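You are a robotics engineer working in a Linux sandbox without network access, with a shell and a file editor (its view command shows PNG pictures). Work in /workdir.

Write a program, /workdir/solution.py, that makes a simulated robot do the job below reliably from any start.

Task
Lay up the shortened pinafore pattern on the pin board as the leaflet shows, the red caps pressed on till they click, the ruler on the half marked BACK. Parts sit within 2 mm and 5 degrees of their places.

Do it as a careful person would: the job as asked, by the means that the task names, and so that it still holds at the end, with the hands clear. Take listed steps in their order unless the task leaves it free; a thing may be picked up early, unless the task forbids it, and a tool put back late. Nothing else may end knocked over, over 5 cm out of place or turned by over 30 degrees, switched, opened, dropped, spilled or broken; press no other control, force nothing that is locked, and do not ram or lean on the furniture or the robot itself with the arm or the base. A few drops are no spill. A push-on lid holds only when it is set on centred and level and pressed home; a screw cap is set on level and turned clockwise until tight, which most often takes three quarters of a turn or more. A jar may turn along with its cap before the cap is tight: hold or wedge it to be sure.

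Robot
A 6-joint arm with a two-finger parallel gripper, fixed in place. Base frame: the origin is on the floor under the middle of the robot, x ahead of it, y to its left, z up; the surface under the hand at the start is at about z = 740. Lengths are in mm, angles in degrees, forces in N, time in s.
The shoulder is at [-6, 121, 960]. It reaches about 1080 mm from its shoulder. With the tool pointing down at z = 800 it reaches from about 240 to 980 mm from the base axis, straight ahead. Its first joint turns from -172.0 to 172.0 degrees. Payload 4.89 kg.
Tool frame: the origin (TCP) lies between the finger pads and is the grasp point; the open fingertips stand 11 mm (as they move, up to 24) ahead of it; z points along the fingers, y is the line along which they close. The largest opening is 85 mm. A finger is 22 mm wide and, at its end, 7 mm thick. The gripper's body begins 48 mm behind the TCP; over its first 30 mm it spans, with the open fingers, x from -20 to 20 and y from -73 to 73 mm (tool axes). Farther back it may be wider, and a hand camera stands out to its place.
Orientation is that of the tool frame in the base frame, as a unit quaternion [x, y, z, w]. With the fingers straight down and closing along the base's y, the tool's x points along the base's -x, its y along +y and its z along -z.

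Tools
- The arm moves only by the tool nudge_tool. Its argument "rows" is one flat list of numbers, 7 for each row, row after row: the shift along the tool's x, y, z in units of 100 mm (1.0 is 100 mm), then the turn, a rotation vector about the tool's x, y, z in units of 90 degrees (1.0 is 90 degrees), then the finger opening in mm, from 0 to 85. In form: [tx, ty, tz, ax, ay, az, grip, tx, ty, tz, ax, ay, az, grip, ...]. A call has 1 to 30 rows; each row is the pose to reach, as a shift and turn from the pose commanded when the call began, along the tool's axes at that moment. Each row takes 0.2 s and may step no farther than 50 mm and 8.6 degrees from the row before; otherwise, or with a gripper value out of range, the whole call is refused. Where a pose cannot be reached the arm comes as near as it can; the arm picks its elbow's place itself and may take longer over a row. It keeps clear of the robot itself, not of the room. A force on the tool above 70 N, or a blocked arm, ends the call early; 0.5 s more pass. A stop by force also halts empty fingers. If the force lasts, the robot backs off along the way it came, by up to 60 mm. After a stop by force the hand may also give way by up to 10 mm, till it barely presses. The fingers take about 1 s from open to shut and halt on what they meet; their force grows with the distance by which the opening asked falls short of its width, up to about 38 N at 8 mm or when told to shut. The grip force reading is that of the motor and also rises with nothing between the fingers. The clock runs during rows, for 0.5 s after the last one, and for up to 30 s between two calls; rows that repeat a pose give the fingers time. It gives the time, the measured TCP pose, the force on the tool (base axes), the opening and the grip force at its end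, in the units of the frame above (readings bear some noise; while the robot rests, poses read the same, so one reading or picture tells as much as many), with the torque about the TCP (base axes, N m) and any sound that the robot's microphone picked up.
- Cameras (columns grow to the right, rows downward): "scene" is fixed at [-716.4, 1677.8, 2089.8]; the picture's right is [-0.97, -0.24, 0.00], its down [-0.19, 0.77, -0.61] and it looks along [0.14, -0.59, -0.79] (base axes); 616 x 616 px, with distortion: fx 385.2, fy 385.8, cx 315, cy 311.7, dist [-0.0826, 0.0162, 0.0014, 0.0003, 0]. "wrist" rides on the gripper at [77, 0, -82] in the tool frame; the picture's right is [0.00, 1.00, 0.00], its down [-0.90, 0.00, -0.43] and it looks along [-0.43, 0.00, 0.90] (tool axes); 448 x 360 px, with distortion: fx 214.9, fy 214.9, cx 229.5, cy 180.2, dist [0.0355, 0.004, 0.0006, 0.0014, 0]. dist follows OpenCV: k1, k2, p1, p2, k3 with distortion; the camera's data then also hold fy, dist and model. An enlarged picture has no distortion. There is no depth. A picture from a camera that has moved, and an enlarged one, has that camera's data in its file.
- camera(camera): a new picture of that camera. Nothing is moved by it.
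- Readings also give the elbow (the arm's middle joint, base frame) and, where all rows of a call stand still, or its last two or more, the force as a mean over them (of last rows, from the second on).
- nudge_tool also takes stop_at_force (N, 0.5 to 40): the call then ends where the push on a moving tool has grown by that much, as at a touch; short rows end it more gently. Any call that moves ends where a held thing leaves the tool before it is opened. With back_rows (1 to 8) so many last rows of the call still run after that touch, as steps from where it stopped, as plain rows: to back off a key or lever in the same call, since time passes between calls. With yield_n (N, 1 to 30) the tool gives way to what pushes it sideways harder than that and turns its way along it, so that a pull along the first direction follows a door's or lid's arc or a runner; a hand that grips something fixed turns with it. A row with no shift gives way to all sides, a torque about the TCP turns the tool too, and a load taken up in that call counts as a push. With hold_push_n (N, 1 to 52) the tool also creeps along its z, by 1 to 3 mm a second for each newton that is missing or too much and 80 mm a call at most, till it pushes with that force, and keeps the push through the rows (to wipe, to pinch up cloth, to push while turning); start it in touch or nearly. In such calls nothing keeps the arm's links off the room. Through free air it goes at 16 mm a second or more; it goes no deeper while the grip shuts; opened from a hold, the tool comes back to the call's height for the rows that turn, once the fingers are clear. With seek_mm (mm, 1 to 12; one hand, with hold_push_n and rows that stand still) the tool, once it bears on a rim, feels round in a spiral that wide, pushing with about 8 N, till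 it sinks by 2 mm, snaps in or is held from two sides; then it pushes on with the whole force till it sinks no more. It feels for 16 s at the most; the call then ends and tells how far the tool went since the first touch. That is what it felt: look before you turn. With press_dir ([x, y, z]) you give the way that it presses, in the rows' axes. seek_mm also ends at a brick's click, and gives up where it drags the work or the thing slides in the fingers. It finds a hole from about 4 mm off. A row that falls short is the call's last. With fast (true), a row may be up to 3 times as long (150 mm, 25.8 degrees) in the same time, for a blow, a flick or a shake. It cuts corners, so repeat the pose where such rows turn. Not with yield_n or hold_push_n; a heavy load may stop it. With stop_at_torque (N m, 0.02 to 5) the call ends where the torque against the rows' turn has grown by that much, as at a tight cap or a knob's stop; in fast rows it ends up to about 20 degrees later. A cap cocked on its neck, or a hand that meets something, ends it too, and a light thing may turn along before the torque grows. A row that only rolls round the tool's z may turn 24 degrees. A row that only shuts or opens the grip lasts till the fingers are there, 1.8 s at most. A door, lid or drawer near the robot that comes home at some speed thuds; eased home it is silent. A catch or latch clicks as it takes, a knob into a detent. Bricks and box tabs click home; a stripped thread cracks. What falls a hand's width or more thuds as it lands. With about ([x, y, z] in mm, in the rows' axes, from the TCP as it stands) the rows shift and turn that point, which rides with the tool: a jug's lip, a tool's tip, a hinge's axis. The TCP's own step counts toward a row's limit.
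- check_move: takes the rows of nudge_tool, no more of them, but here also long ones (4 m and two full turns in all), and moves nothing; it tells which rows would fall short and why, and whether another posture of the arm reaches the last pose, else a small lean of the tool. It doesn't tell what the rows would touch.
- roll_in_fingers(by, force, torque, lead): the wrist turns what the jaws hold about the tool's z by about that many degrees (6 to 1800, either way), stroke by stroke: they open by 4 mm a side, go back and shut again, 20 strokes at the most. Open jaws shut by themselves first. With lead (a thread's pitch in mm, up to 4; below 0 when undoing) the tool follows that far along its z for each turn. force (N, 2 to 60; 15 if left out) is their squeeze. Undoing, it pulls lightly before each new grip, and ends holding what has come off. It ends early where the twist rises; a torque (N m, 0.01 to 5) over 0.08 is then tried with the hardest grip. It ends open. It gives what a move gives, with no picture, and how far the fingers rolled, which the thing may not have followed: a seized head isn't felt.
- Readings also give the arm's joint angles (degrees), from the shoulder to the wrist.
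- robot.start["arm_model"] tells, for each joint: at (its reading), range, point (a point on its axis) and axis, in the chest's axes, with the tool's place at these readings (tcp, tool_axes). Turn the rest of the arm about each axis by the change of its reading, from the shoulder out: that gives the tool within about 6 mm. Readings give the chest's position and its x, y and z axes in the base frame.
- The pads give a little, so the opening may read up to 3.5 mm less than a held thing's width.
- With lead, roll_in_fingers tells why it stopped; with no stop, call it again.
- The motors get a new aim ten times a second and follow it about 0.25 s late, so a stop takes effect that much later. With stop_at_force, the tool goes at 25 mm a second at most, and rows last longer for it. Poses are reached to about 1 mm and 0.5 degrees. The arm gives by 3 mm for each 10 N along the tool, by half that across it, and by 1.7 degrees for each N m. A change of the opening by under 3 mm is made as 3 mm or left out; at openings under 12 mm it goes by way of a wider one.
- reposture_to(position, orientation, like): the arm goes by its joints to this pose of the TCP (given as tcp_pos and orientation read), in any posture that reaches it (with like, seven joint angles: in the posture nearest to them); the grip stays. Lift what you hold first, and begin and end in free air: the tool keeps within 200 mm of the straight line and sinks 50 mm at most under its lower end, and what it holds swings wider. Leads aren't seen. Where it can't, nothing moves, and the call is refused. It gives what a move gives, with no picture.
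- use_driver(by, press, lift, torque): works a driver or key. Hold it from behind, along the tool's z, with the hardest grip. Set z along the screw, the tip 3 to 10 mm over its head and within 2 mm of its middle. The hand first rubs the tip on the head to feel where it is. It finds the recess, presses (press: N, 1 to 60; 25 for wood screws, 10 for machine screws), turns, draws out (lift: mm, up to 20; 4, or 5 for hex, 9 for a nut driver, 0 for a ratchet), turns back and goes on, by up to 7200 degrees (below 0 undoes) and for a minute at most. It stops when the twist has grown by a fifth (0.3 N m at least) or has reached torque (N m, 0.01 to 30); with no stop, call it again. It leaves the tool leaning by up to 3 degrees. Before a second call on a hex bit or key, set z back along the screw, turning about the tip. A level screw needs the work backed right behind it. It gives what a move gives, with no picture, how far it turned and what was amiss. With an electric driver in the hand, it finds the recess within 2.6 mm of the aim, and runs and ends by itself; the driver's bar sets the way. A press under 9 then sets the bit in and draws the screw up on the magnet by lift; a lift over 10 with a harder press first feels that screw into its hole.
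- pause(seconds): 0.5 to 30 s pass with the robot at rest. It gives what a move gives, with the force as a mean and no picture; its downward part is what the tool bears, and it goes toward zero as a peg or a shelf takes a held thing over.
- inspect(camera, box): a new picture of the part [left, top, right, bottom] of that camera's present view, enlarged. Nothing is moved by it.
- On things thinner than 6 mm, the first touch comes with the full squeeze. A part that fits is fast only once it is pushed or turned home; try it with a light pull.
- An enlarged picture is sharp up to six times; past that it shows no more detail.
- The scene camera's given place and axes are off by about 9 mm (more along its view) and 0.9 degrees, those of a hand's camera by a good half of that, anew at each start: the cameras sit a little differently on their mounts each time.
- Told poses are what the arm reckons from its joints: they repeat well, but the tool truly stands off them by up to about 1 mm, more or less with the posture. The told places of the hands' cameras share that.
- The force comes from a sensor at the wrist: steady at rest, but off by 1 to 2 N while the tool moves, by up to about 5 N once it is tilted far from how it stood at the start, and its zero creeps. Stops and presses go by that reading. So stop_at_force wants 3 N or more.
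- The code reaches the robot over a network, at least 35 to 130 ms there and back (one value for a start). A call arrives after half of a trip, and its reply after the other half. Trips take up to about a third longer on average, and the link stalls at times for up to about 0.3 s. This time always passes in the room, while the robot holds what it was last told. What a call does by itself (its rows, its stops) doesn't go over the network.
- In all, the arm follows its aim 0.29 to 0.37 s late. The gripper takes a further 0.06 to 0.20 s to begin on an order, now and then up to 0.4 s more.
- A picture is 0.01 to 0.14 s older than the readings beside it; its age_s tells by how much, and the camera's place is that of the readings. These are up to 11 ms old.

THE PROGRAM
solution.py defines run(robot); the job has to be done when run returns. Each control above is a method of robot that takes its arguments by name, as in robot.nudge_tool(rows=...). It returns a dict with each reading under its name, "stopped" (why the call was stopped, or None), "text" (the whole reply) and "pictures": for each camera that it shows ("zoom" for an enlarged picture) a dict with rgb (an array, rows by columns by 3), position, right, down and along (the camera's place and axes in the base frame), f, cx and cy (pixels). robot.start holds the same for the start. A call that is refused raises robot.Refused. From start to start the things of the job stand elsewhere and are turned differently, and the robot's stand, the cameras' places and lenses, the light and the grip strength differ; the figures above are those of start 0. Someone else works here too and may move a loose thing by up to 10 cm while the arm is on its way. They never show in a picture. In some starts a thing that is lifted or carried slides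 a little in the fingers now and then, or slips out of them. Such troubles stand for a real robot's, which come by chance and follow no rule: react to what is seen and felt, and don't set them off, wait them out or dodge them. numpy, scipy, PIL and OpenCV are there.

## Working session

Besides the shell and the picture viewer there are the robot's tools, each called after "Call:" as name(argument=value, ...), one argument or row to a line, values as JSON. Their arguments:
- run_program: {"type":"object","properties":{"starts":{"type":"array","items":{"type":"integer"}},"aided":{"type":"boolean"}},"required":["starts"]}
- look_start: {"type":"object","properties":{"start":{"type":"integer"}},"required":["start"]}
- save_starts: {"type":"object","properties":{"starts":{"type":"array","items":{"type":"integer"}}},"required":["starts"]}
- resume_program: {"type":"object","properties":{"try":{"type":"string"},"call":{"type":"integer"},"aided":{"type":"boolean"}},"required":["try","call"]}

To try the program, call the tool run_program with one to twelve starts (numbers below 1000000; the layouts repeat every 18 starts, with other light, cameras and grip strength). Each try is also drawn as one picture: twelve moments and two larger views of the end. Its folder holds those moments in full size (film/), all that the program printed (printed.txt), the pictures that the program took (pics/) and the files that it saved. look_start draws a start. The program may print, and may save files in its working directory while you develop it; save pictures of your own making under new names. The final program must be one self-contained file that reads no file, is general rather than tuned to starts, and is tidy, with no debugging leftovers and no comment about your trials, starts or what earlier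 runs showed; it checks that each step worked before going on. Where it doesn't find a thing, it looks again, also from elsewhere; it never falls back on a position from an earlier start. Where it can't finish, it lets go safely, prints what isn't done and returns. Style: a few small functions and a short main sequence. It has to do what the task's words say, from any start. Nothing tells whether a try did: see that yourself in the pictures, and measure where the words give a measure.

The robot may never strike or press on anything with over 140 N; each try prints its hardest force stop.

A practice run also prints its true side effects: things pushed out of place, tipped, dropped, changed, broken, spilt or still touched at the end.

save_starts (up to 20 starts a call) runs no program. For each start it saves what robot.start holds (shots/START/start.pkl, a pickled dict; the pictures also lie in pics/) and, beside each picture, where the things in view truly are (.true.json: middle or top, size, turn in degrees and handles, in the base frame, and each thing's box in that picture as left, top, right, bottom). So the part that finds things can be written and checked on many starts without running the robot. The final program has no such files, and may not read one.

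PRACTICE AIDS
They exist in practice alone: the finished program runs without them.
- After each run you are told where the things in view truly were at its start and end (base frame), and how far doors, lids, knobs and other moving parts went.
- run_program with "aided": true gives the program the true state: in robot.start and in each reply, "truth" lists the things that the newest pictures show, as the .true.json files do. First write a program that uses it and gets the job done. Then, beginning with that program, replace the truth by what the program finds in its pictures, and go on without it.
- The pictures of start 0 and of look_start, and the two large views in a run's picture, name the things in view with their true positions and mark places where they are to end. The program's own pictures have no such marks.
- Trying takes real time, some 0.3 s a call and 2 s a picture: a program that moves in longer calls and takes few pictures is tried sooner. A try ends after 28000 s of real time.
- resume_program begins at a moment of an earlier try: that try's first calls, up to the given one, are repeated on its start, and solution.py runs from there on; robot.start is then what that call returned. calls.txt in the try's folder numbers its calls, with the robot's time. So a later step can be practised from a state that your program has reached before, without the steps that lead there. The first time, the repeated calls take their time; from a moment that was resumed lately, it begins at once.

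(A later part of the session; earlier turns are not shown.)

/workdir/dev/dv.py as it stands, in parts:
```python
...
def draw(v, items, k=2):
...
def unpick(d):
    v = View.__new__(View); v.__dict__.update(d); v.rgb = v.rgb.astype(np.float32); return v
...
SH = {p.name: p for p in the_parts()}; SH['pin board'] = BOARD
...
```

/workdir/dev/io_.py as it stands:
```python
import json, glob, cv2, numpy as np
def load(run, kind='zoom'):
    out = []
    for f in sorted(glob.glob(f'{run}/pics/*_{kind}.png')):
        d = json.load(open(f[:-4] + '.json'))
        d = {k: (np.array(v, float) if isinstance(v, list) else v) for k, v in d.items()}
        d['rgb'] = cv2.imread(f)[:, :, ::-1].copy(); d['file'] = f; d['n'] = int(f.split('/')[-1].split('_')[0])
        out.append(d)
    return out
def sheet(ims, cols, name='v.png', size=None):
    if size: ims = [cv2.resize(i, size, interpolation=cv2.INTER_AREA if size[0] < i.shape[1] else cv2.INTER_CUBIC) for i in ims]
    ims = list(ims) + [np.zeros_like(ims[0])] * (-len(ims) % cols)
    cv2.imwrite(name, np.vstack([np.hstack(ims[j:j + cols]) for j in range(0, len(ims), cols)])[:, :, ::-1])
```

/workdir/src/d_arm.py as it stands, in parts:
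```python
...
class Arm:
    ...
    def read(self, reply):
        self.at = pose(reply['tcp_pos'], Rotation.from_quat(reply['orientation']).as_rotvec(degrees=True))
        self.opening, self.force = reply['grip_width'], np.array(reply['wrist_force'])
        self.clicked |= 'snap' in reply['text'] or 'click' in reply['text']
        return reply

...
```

```bash
cd /workdir && grep -n -E 'pick|TROUBLE|set_down|grip |==' runs/020_start16/trace.txt | cut -c1-200 | tail -90; echo; grep -n -E 'pick|TROUBLE|set_down|grip |==' runs/020_start4/trace.txt | cut -c1-200 | tail -50
```

```text
88:[248] == back side strip
90:[254]   pick back side strip at [704.6 102.1 749.7] tilt 1 lean 0 w 15/27 tooltilt 1 j6 87 st 544 -> [634. 307. 763.]
93:[261]    grip 7 -> 14.8 F [0.2 0.6 0.8]
96:[264] TROUBLE in go the hand was stopped on its way
97:[265]    grip 7 -> 7.5 F [ 0.4 -0.2  0.2]
104:[283]   pick back side strip at [650.2 275.5 764.4] tilt 0 lean 0 w 15/27 tooltilt 0 j6 39 st 545 -> [635. 307. 763.]
107:[289]    grip 7 -> 14.8 F [0.2 0.1 0.4]
115:[303]    grip 27 -> 27.2 F [ 0.  -0.3  0.2]
119:[311] == front joining bar
121:[317]   pick front joining bar at [525.4 -76.5 740.3] tilt 0 lean 0 w 56/68 tooltilt 0 j6 49 st 355 -> [626. 430. 766.]
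124:[326]    grip 48 -> 56.0 F [0.1 0.3 0.8]
132:[340]    grip 68 -> 68.0 F [ 0.1 -0.1  0. ]
136:[348] == back joining bar
138:[354]   pick back joining bar at [324.1 697.6 740.6] tilt 1 lean 0 w 18/30 tooltilt 1 j6 -39 st 638 -> [626. 390. 766.]
141:[363]    grip 10 -> 17.9 F [ 0.6 -0.1  0.5]
149:[379]    grip 30 -> 30.0 F [0.4 0.  0.4]
153:[387] == front bodice cap
155:[393]   pick front bodice cap at [335.2 201.6 739.3] tilt 0 lean 10 w 16.0/28.0 tooltilt 10 j6 27 st 255 -> [645. 430. 774.]
158:[402]    grip 8.0 -> 16.0 F [ 0.9 -0.1  0.8]
169:[421]    grip 28.0 -> 27.9 F [0.8 0.  0.8]
178:[434] == front skirt cap
180:[441]   pick front skirt cap at [447.6  45.3 759. ] tilt 179 lean 135 w 16.0/28.0 tooltilt 45 j6 4 st 477 -> [558.  72. 757.]
183:[448]    grip 8.0 -> 16.0 F [ 0.6 -1.5  1.1]
185:[449]   set_down [558.  72. 757.] tilt 90
187:[454]    grip 28.0 -> 27.9 F [-3.6 -1.6 -2.1]
189:[465]   pick front skirt cap at [556.   75.2 755.3] tilt 87 lean 35 w 16.0/28.0 tooltilt 52 j6 -25 st 611 -> [564. 169. 749.]
192:[474]    grip 8.0 -> 8.5 F [ 2.9 -1.8  2.8]
193:[475]    grip 28.0 -> 28.3 F [ 2.9 -1.8  2.8]
194:[476] TROUBLE in pick the fingers did not get hold of the front skirt cap
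201:[496]   pick front skirt cap at [481.2 701.2 748.7] tilt 0 lean 0 w 16.0/28.0 tooltilt 0 j6 2 st 708 -> [608. 430. 774.]
204:[503]    grip 8.0 -> 15.6 F [ 0.1 -0.5  0.1]
212:[517]    grip 28.0 -> 27.9 F [ 0.1 -0.5  0.9]
221:[531] == back bodice cap
223:[538]   pick back bodice cap at [637.1 818.9 739.9] tilt 1 lean 20 w 16.0/28.0 tooltilt 21 j6 0 st 803 -> [374. 499. 740.]
226:[545]    grip 8.0 -> 7.2 F [-1.8 -0.3  1.5]
227:[546]    grip 28.0 -> 28.3 F [-1.3 -1.  -1.5]
228:[547] TROUBLE in pick the fingers did not get hold of the back bodice cap
235:[570]   pick back bodice cap at [563.5  83.2 756.2] tilt 96 lean 50 w 16.0/28.0 tooltilt 48 j6 -71 st 274 -> [564. 169. 749.]
238:[579]    grip 8.0 -> 8.1 F [-3.4 -1.9 -3.1]
239:[580]    grip 28.0 -> 27.9 F [-3.5 -2.  -2.9]
240:[581] TROUBLE in pick the fingers did not get hold of the back bodice cap
247:[601]   pick back bodice cap at [636.7 822.5 739.9] tilt 2 lean 30 w 16.0/28.0 tooltilt 31 j6 -45 st 793 -> [374. 499. 740.]
250:[608]    grip 8.0 -> 16.0 F [-1.6 -1.5 -1.6]
252:[609]   set_down [374. 499. 740.] tilt 0
254:[614]    grip 28.0 -> 27.9 F [-2.2 -1.5 -1.7]
256:[622]   pick back bodice cap at [373.7 500.3 739.7] tilt 0 lean 0 w 16.0/28.0 tooltilt 0 j6 -2 st 476 -> [645. 390. 774.]
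259:[629]    grip 8.0 -> 16.0 F [-0.1 -1.1 -0.2]
267:[641]    grip 28.0 -> 27.9 F [ 0.3 -0.7  0.1]
276:[655] == back skirt cap
278:[665]   pick back skirt cap at [563.4  83.  756.6] tilt 96 lean 50 w 16.0/28.0 tooltilt 48 j6 -70 st 275 -> [564. 169. 749.]
281:[674]    grip 8.0 -> 8.5 F [-3.6 -2.1 -2.7]
282:[675]    grip 28.0 -> 28.3 F [-3.8 -2.1 -2.6]
283:[676] TROUBLE in pick the fingers did not get hold of the back skirt cap
290:[699]   pick back skirt cap at [563.3  83.  756.8] tilt 96 lean 50 w 16.0/28.0 tooltilt 48 j6 -70 st 273 -> [564. 169. 749.]
293:[707]    grip 8.0 -> 8.8 F [-3.9 -2.3 -2.5]
294:[708]    grip 28.0 -> 27.9 F [-4.  -2.3 -2.5]
295:[709] TROUBLE in pick the fingers did not get hold of the back skirt cap
302:[732]   pick back skirt cap at [563.3  83.1 756.2] tilt 96 lean 50 w 16.0/28.0 tooltilt 48 j6 -71 st 271 -> [564. 169. 749.]
305:[739]    grip 8.0 -> 7.5 F [-3.6 -1.9 -2.4]
306:[740]    grip 28.0 -> 27.6 F [-3.5 -2.2 -2.5]
307:[741] TROUBLE in pick the fingers did not get hold of the back skirt cap
314:[764]   pick back skirt cap at [563.2  83.2 756.6] tilt 96 lean 50 w 16.0/28.0 tooltilt 48 j6 -71 st 270 -> [564. 169. 749.]
317:[773]    grip 8.0 -> 7.5 F [-3.3 -2.2 -2.4]
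318:[774]    grip 28.0 -> 27.6 F [-3.7 -2.2 -2.4]
319:[775] TROUBLE in pick the fingers did not get hold of the back skirt cap
326:[798]   pick back skirt cap at [563.3  83.2 756.5] tilt 96 lean 50 w 16.0/22.0 tooltilt 48 j6 -72 st 272 -> [564. 169. 749.]
329:[805]    grip 8.0 -> 8.5 F [-3.6 -2.3 -2.6]
330:[806]    grip 22.0 -> 22.4 F [-3.5 -2.3 -2.5]
331:[807] TROUBLE in pick the fingers did not get hold of the back skirt cap
338:[830]   pick back skirt cap at [563.4  83.  756.2] tilt 96 lean 50 w 16.0/28.0 tooltilt 48 j6 -70 st 274 -> [564. 169. 749.]
341:[838]    grip 8.0 -> 8.5 F [-3.7 -2.3 -2.5]
342:[839]    grip 28.0 -> 28.3 F [-3.7 -2.3 -2.8]
343:[840] TROUBLE in pick the fingers did not get hold of the back skirt cap
350:[863]   pick back skirt cap at [563.2  82.9 756.5] tilt 96 lean 50 w 16.0/28.0 tooltilt 48 j6 -72 st 272 -> [564. 169. 749.]
353:[870]    grip 8.0 -> 8.8 F [-3.2 -2.1 -2.5]
354:[871]    grip 28.0 -> 27.9 F [-3.5 -2.1 -2.6]
355:[872] TROUBLE in pick the fingers did not get hold of the back skirt cap
362:[895]   pick back skirt cap at [563.3  83.2 756.3] tilt 96 lean 50 w 16.0/22.0 tooltilt 48 j6 -72 st 272 -> [564. 169. 749.]
365:[904]    grip 8.0 -> 7.2 F [-3.8 -2.1 -2.2]
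366:[905]    grip 22.0 -> 22.0 F [-3.6 -2.3 -2.2]
367:[906] TROUBLE in pick the fingers did not get hold of the back skirt cap
374:[929]   pick back skirt cap at [563.4  83.1 756.4] tilt 96 lean 50 w 16.0/28.0 tooltilt 48 j6 -70 st 274 -> [564. 169. 749.]
377:[936]    grip 8.0 -> 7.2 F [-3.3 -2.7 -2.6]
378:[937]    grip 28.0 -> 27.9 F [-3.6 -2.7 -2.4]
379:[938] TROUBLE in pick the fingers did not get hold of the back skirt cap
386:[961]   pick back skirt cap at [563.3  83.  756.4] tilt 96 lean 50 w 16.0/28.0 tooltilt 48 j6 -71 st 272 -> [564. 169. 749.]
389:[970]    grip 8.0 -> 7.5 F [-3.6 -2.2 -2.9]
390:[971]    grip 28.0 -> 27.6 F [-3.5 -2.4 -2.8]
391:[972] TROUBLE in pick the fingers did not get hold of the back skirt cap
392:[972] TROUBLE in lay_up the back skirt cap could not be laid up

102:[287]    grip 7 -> 14.8 F [0.5 0.  0.1]
110:[302]    grip 27 -> 27.2 F [ 0.5 -0.3 -0.7]
114:[310] == front joining bar
116:[316]   pick front joining bar at [368.6 664.8 740.5] tilt 2 lean 0 w 56/68 tooltilt 2 j6 73 st 623 -> [627. 431. 766.]
119:[325]    grip 48 -> 56.0 F [ 0.9 -0.5  0. ]
127:[340]    grip 68 -> 68.0 F [ 0.6 -0.8  0.1]
131:[348] == back joining bar
133:[354]   pick back joining bar at [534.7  51.  749.4] tilt 1 lean 0 w 56/68 tooltilt 1 j6 -41 st 359 -> [627. 391. 767.]
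136:[362]    grip 48 -> 56.0 F [ 0.  -0.4  0.1]
154:[392]    grip 68 -> 68.0 F [0.8 0.  0.3]
158:[400] == front bodice cap
160:[406]   pick front bodice cap at [371.4 793.1 740.2] tilt 1 lean 0 w 16.0/28.0 tooltilt 1 j6 6 st 739 -> [645. 431. 774.]
163:[415]    grip 8.0 -> 15.7 F [ 1.  -0.1 -0.2]
171:[428]    grip 28.0 -> 28.3 F [1.  0.  0.4]
180:[441] == front skirt cap
182:[448]   pick front skirt cap at [423.4  61.8 739.8] tilt 1 lean 0 w 16.0/28.0 tooltilt 1 j6 -35 st 245 -> [609. 431. 775.]
185:[457]    grip 8.0 -> 16.0 F [ 0.2 -0.1  0.5]
197:[474]    grip 28.0 -> 28.0 F [ 0.9 -0.6  0.4]
203:[485] == back bodice cap
205:[492]   pick back bodice cap at [464.7 136.  748.2] tilt 87 lean 50 w 16.0/22.0 tooltilt 55 j6 5 st 269 -> [565. 141. 750.]
208:[499]    grip 8.0 -> 7.6 F [-2.   0.9 -0.2]
209:[500]    grip 22.0 -> 21.6 F [-2.   0.6 -0.1]
210:[501] TROUBLE in pick the fingers did not get hold of the back bodice cap
217:[521]   pick back bodice cap at [569.8 783.  749.4] tilt 1 lean 10 w 16.0/28.0 tooltilt 10 j6 -47 st 788 -> [645. 391. 774.]
220:[530]    grip 8.0 -> 16.0 F [ 0.4 -0.5  0. ]
228:[544]    grip 28.0 -> 28.0 F [-0.8 -0.1  0. ]
237:[559] == back skirt cap
239:[566]   pick back skirt cap at [447.6 136.8 748. ] tilt 88 lean 35 w 16.0/28.0 tooltilt 53 j6 1 st 547 -> [565. 141. 750.]
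242:[573]    grip 8.0 -> 14.8 F [ 5.4 -0.3 -0.6]
244:[574]   set_down [565. 141. 750.] tilt 0
246:[579]    grip 28.0 -> 28.0 F [-2.1 -0.2 -0.5]
248:[587]   pick back skirt cap at [565.8 140.7 768.7] tilt 180 lean 135 w 16.0/28.0 tooltilt 45 j6 -10 st 251 -> [635. 132. 758.]
251:[594]    grip 8.0 -> 15.7 F [-2.9 -0.3 -0.5]
253:[595]   set_down [635. 132. 758.] tilt 90
255:[600]    grip 28.0 -> 28.0 F [ 1.4 -0.4 -2.2]
257:[611]   pick back skirt cap at [634.  151.7 757.1] tilt 94 lean 35 w 16.0/28.0 tooltilt 59 j6 49 st 492 -> [565. 141. 750.]
260:[620]    grip 8.0 -> 8.7 F [ 1.9 -0.9 -2.3]
261:[621]    grip 28.0 -> 27.7 F [ 2.1 -0.8 -2.5]
262:[622] TROUBLE in pick the fingers did not get hold of the back skirt cap
269:[645]   pick back skirt cap at [635.6 136.4 756.4] tilt 86 lean 35 w 16.0/28.0 tooltilt 51 j6 -64 st 557 -> [565. 141. 750.]
272:[652]    grip 8.0 -> 16.0 F [0.1 0.1 0.5]
274:[653]   set_down [565. 141. 750.] tilt 0
276:[658]    grip 28.0 -> 28.0 F [-2.1 -0.7 -0.2]
278:[666]   pick back skirt cap at [564.6 141.6 749.5] tilt 0 lean 0 w 16.0/28.0 tooltilt 0 j6 0 st 409 -> [610. 391. 774.]
281:[673]    grip 8.0 -> 15.7 F [ 0.9 -0.8 -0.2]
289:[688]    grip 28.0 -> 27.7 F [ 0.3 -0.9 -0.1]
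298:[701] == seam ruler
300:[708]   pick seam ruler at [705.9  43.  749.9] tilt 0 lean 0 w 15/27 tooltilt 0 j6 82 st 537 -> [626. 332. 767.]
303:[717]    grip 7 -> 14.8 F [ 0.5 -0.8  0. ]
311:[733]    grip 27 -> 26.9 F [ 0.5 -0.9 -0.6]
```

```bash
cd /workdir && cat > /tmp/a.py <<'E'
exec(open('/workdir/dev/dv.py').read())
d = pickle.load(open('/workdir/runs/020_start1/trace.pkl','rb'))
n, vs, at, th = d['fits'][56]
ims = [draw(unpick(d['views'][k]), [(SH[n], at)], 1) for k in (121,122,123,124)]
ims += [d['views'][k]['rgb'] for k in (123,124)]
sheet(ims, 3, 'v.png', (448,358))
E
python3 /tmp/a.py; sed -n 525,545p runs/020_start1/calls.txt | cut -c1-250; ls runs/020_start1 runs/020_start1/pics | head -30
```

```text
525 791.9 s pause
526 792.0 s inspect
527 793.6 s nudge_tool
528 794.8 s pause
529 794.9 s inspect
530 799.7 s nudge_tool
531 800.9 s pause
532 801.0 s inspect
533 806.2 s nudge_tool
534 807.2 s nudge_tool
535 808.2 s nudge_tool
536 809.2 s nudge_tool
537 810.3 s pause
538 810.4 s inspect
539 814.8 s nudge_tool
540 816.6 s nudge_tool
541 818.4 s nudge_tool
542 820.0 s nudge_tool
543 821.2 s nudge_tool
544 822.2 s nudge_tool
545 827.6 s nudge_tool
runs/020_start1:
calls.txt
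film
film.png
pics
printed.txt
solution.py
trace.pkl
trace.txt

runs/020_start1/pics:
000_scene.json
000_scene.png
000_wrist.json
000_wrist.png
003_zoom.json
003_zoom.png
007_zoom.json
007_zoom.png
010_zoom.json
010_zoom.png
014_zoom.json
014_zoom.png
018_zoom.json
018_zoom.png
021_zoom.json
021_zoom.png
025_zoom.json
025_zoom.png
029_zoom.json
```

View /workdir/v.png

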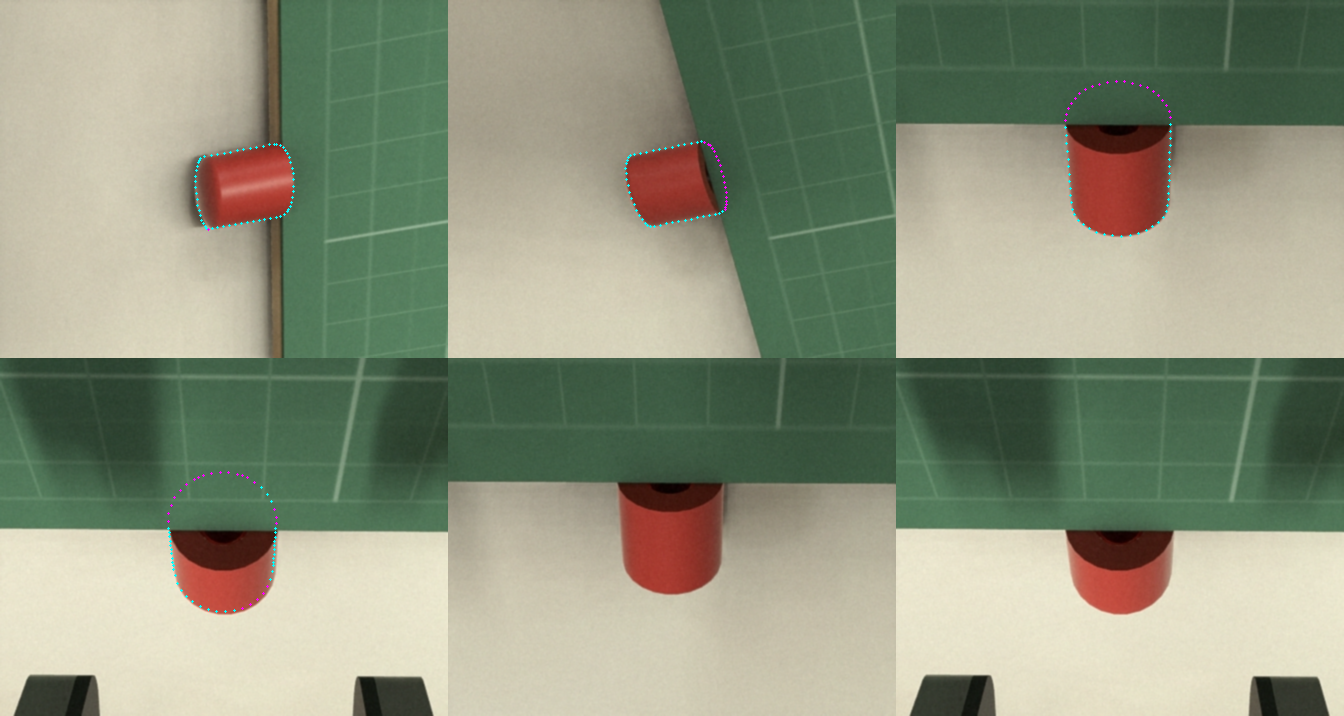

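```bash
cd /workdir && grep -n -B8 -A14 'TROUBLE' runs/020_start12/trace.txt | cut -c1-220 | head -70; echo; grep -n -B6 -A14 'stopped on its way' runs/020_start16/trace.txt | cut -c1-250; cat dev/t8.py; cat dev/io_.py
```

```text
202-[490]    feel 30: short 3.2 d [0.2  0.32 3.19] [0.01 0.36 0.13] F [-1.2  0.   6.7]
203-[491]    reply:  | heard: snap
204-[491]    feel 30: short 5.2 d [0.2  0.32 5.19] [0.04 0.25 0.13] F [-1.7 -0.2  9.6]
205-[492] == back skirt cap
206-[499]    fit#55 back skirt cap views [102, 103] share 0.83 at [654.56 820.28 739.61] tilt 0.8 vs start [ 0.39 -0.01 -2.24  0.65 -0.49 -0.21]
207-[499]   pick back skirt cap at [654.6 820.3 739.6] tilt 1 lean 30 w 16.0/28.0 tooltilt 31 j6 -37 st 799 -> [374. 499. 740.]
208-[502]    settle d [ 0.02 -0.07 -0.62] [0.05 0.33 0.05]
209-[505]    feel 5: short 8.4 d [-1.18 -4.69  6.83] [0.05 0.33 0.05] F [-0.1 -0.7  0.4]
210:[505] TROUBLE in pick the fingers met something on their way to the back skirt cap
211-[513]    fit#56 pin board views [105, 106] share 0.56 at [644.82 409.67 748.28] tilt 0.0 vs start [ 0.31 -0.36 -1.24  0.06 -0.06 -0.06]
212-[513]   follow_board [644.82 409.67 748.28  -0.03  -0.03 -90.07]
213-[519]    board#57 share 1.00 [645.34 409.87 749.35 -90.03]
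214-[519]    fit#58 back skirt cap views [107, 108] share 0.35 at [606.75 391.82 775.36] tilt 3.3 vs start [-1.92 -2.18  1.51 -3.22  0.55 -0.76]
215-[519]   in place back skirt cap False [-1.92 -2.18  1.51 -3.22  0.55 -0.76]
216-[525]    fit#59 back skirt cap views [109, 110] share 0.84 at [654.46 820.14 739.68] tilt 1.0 vs start [ 0.45  0.02 -2.22  0.86 -0.55  2.  ]
217-[525]   pick back skirt cap at [654.5 820.1 739.7] tilt 1 lean 30 w 16.0/28.0 tooltilt 31 j6 -43 st 804 -> [374. 499. 740.]
218-[528]    settle d [ 0.26 -0.52 -0.21] [ 0.22  0.08 -0.05]
219-[531]    feel 5: short 1.2 d [ 0.02 -0.68 -1.02] [ 0.22  0.08 -0.05] F [-0.2 -0.7  0. ]
220-[532]    grip 8.0 -> 15.7 F [-0.2 -0.7  0.6]
221-[533]    feel 6: short 1.2 d [ 0.22 -0.68 -0.92] [ 0.22  0.08 -0.05] F [0.6 0.1 0.2]
222-[533]   set_down [374. 499. 740.] tilt 0
223-[537]    feel 4: short 3.6 d [ 0.39 -0.69  3.53] [-0.11  0.17 -0.01] F [-1.  -0.6  1.2]
224-[538]    grip 28.0 -> 28.0 F [-0.8 -0.5  0.6]

90-[254]   pick back side strip at [704.6 102.1 749.7] tilt 1 lean 0 w 15/27 tooltilt 1 j6 87 st 544 -> [634. 307. 763.]
91-[257]    settle d [-0.12 -0.   -0.35] [ 0.08 -0.05 -0.03]
92-[260]    feel 5: short 0.6 d [ 0.02 -0.16 -0.55] [ 0.08 -0.05 -0.03] F [0.2 0.3 0.6]
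93-[261]    grip 7 -> 14.8 F [0.2 0.6 0.8]
94-[262]    feel 6: short 0.3 d [-0.18 -0.06 -0.25] [ 0.08 -0.05 -0.03] F [ 0.1  0.1 -0.2]
95-[264]    reply: stopped in row 7: the held thing left the tool; the commanded pose is now the measured one | 
96:[264] TROUBLE in go the hand was stopped on its way
97-[265]    grip 7 -> 7.5 F [ 0.4 -0.2  0.2]
98-[271]    fit#26 pin board views [63, 64] share 0.52 at [644.6  408.93 748.  ] tilt 0.2 vs start [ 0.83 -0.08 -1.1  -0.01 -0.    0.08]
99-[271]   follow_board [644.6  408.93 748.    -0.14   0.11 -89.98]
100-[277]    board#27 share 0.80 [644.88 410.2  749.26 -90.07]
101-[277]    fit#28 back side strip views [65, 66] share 0.37 at [634.36 307.49 764.19] tilt 1.8 vs start [-0.27 -0.24  0.86  0.57 -1.69 -0.03]
102-[277]   in place back side strip False [-0.27 -0.24  0.86  0.57 -1.69 -0.03]
103-[283]    fit#29 back side strip views [67, 68] share 0.91 at [650.25 275.52 764.39] tilt 0.5 vs start [ -3.76  -2.29   0.93   0.31  -0.65 179.57]
104-[283]   pick back side strip at [650.2 275.5 764.4] tilt 0 lean 0 w 15/27 tooltilt 0 j6 39 st 545 -> [635. 307. 763.]
105-[285]    settle d [-0.03  0.08  0.02] [0.28 0.03 0.28]
106-[288]    feel 5: short 0.5 d [-0.07 -0.31 -0.38] [0.28 0.03 0.28] F [0.3 0.3 0.4]
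107-[289]    grip 7 -> 14.8 F [0.2 0.1 0.4]
108-[290]    feel 6: short 0.3 d [-0.17 -0.21 -0.18] [0.28 0.03 0.28] F [ 0.3  0.  -0.8]
109-[295]    settle d [-0.43  0.19 -0.94] [-0.17  0.25 -0.16]
110-[297]    fit#30 back side strip views [70] share 0.93 at [634.99 307.12 807.31] tilt 3.0 vs start [ 0.19  0.85 -0.07  1.97 -2.36  0.38]
exec(open('/workdir/dev/dv.py').read())
import time, os
from multiprocessing import Pool
def stock(n):
    f = f'/tmp/stock{n}.pkl'
    d = pickle.load(open(surveys()[n],'rb'))
    b = Bench(None); b.board = d['board']; b.table = d['table']; M = {p.model:p for p in b.parts}
    if os.path.exists(f):
        b.mat, b.mat_outline, L = pickle.load(open(f,'rb')); b.loose = [(M[m],at) for m,at in L]; return b
    V = [unpick(v) for v in d['views'][d['ncal']:d['nsur']]]
    for v in V: v.camera = v.told @ d['mount']
    b.take_stock(V)
    for t, vs in d['close']:
        V = [unpick(v) for v in vs]
        i = int(np.argmin([np.linalg.norm(at[:2,3]-t['centre'][:2]) for p,at in b.loose])); p, near = b.loose[i]
        s, at = measure(V, p, near)
        if p.kind=='cap':
            if t['tilt']>170: at = at @ ON_ITS_HEAD
            at = at @ spin(z=bearing(-at[2,:2]))
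        b.loose[i] = (p, at)
    pickle.dump((b.mat, b.mat_outline, [(p.model,at) for p,at in b.loose]), open(f,'wb'))
    return b
def desc(m):
    g = m.grasp; a, z = m.start@g.tool, m.goal@g.tool
    return f'lean {180-tilt_of(g.tool):.0f} w {g.width:.0f}/{g.opening:.0f} cost {g.cost:.1f} | pick tilt {180-tilt_of(a):.0f} cam {"down" if a[2,0]<-.05 else "up"} j6 {posture(a).roll:.0f} st {posture(a).stretch:.0f} | put tilt {180-tilt_of(z):.0f} cam {"down" if z[2,0]<-.05 else "up"} j6 {posture(z).roll:.0f} st {posture(z).stretch:.0f} at {z[:2,3].round()}'
def job(a):
    n, flip = a
    b = stock(n); out=[]
    if flip:
        if not any(p.kind=='cap' and 50<tilt_of(at)<130 for p,at in b.loose): return ''
        b.loose = [(p, at@ON_ITS_HEAD@spin(z=180) if p.kind=='cap' and 50<tilt_of(at)<130 else at) for p,at in b.loose]
    for part in b.parts:
        at = [at for p,at in b.loose if p.model==part.model][0]
        for k in range(4):
            t0=time.process_time()
            m = plan(b, part, at, part.alike(b.place_of(part)), 12 if part.kind=='cap' else 22); direct = m is not None
            if not direct:
                try: m = plan_regrasp(b, part, at)
                except Trouble as e: out.append(f'{n} {part.name} FAIL {e}'); b.forget(at); break
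            if (not direct or m.grasp.cost>0 or k) and (not flip or part.kind=='cap'): out.append(f'{n}{"f"*flip} {part.name} {at[:3,3].round()} t{tilt_of(at):.0f} {"direct" if direct else "park"}: {desc(m)} cpu {time.process_time()-t0:.1f}')
            b.forget(at)
            if direct: break
            at = m.goal; 
            if part.kind=='cap': at = at @ spin(z=bearing(-at[2,:2]))
            b.loose.insert(0,(part,at))
        b.laid.append(part)
    return '\n'.join(out)
if __name__ == '__main__':
    with Pool(2) as p:
        for f in (0,1):
            for r in p.imap(job, [(n,f) for n in surveys()]):
                if r: print(r, flush=True)
import json, glob, cv2, numpy as np
def load(run, kind='zoom'):
    out = []
    for f in sorted(glob.glob(f'{run}/pics/*_{kind}.png')):
        d = json.load(open(f[:-4] + '.json'))
        d = {k: (np.array(v, float) if isinstance(v, list) else v) for k, v in d.items()}
        d['rgb'] = cv2.imread(f)[:, :, ::-1].copy(); d['file'] = f; d['n'] = int(f.split('/')[-1].split('_')[0])
        out.append(d)
    return out
def sheet(ims, cols, name='v.png', size=None):
    if size: ims = [cv2.resize(i, size, interpolation=cv2.INTER_AREA if size[0] < i.shape[1] else cv2.INTER_CUBIC) for i in ims]
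    ims = list(ims) + [np.zeros_like(ims[0])] * (-len(ims) % cols)
    cv2.imwrite(name, np.vstack([np.hstack(ims[j:j + cols]) for j in range(0, len(ims), cols)])[:, :, ::-1])
```

```bash
cd /workdir && for s in 1 4 6 9 12 16; do echo == $s; grep -E 'TROUBLE|reply' runs/020_start$s/trace.txt | grep -v snap | grep -v 'get hold' | cut -c1-200; done
```

```text
== 1
[257] TROUBLE in pick the back side strip is no longer where it was
[919] TROUBLE in lay_up the back skirt cap could not be laid up
== 4
== 6
== 9
[166] TROUBLE in pick the front skirt is no longer where it was
== 12
[505] TROUBLE in pick the fingers met something on their way to the back skirt cap
== 16
[264]    reply: stopped in row 7: the held thing left the tool; the commanded pose is now the measured one | 
[264] TROUBLE in go the hand was stopped on its way
[972] TROUBLE in lay_up the back skirt cap could not be laid up
```

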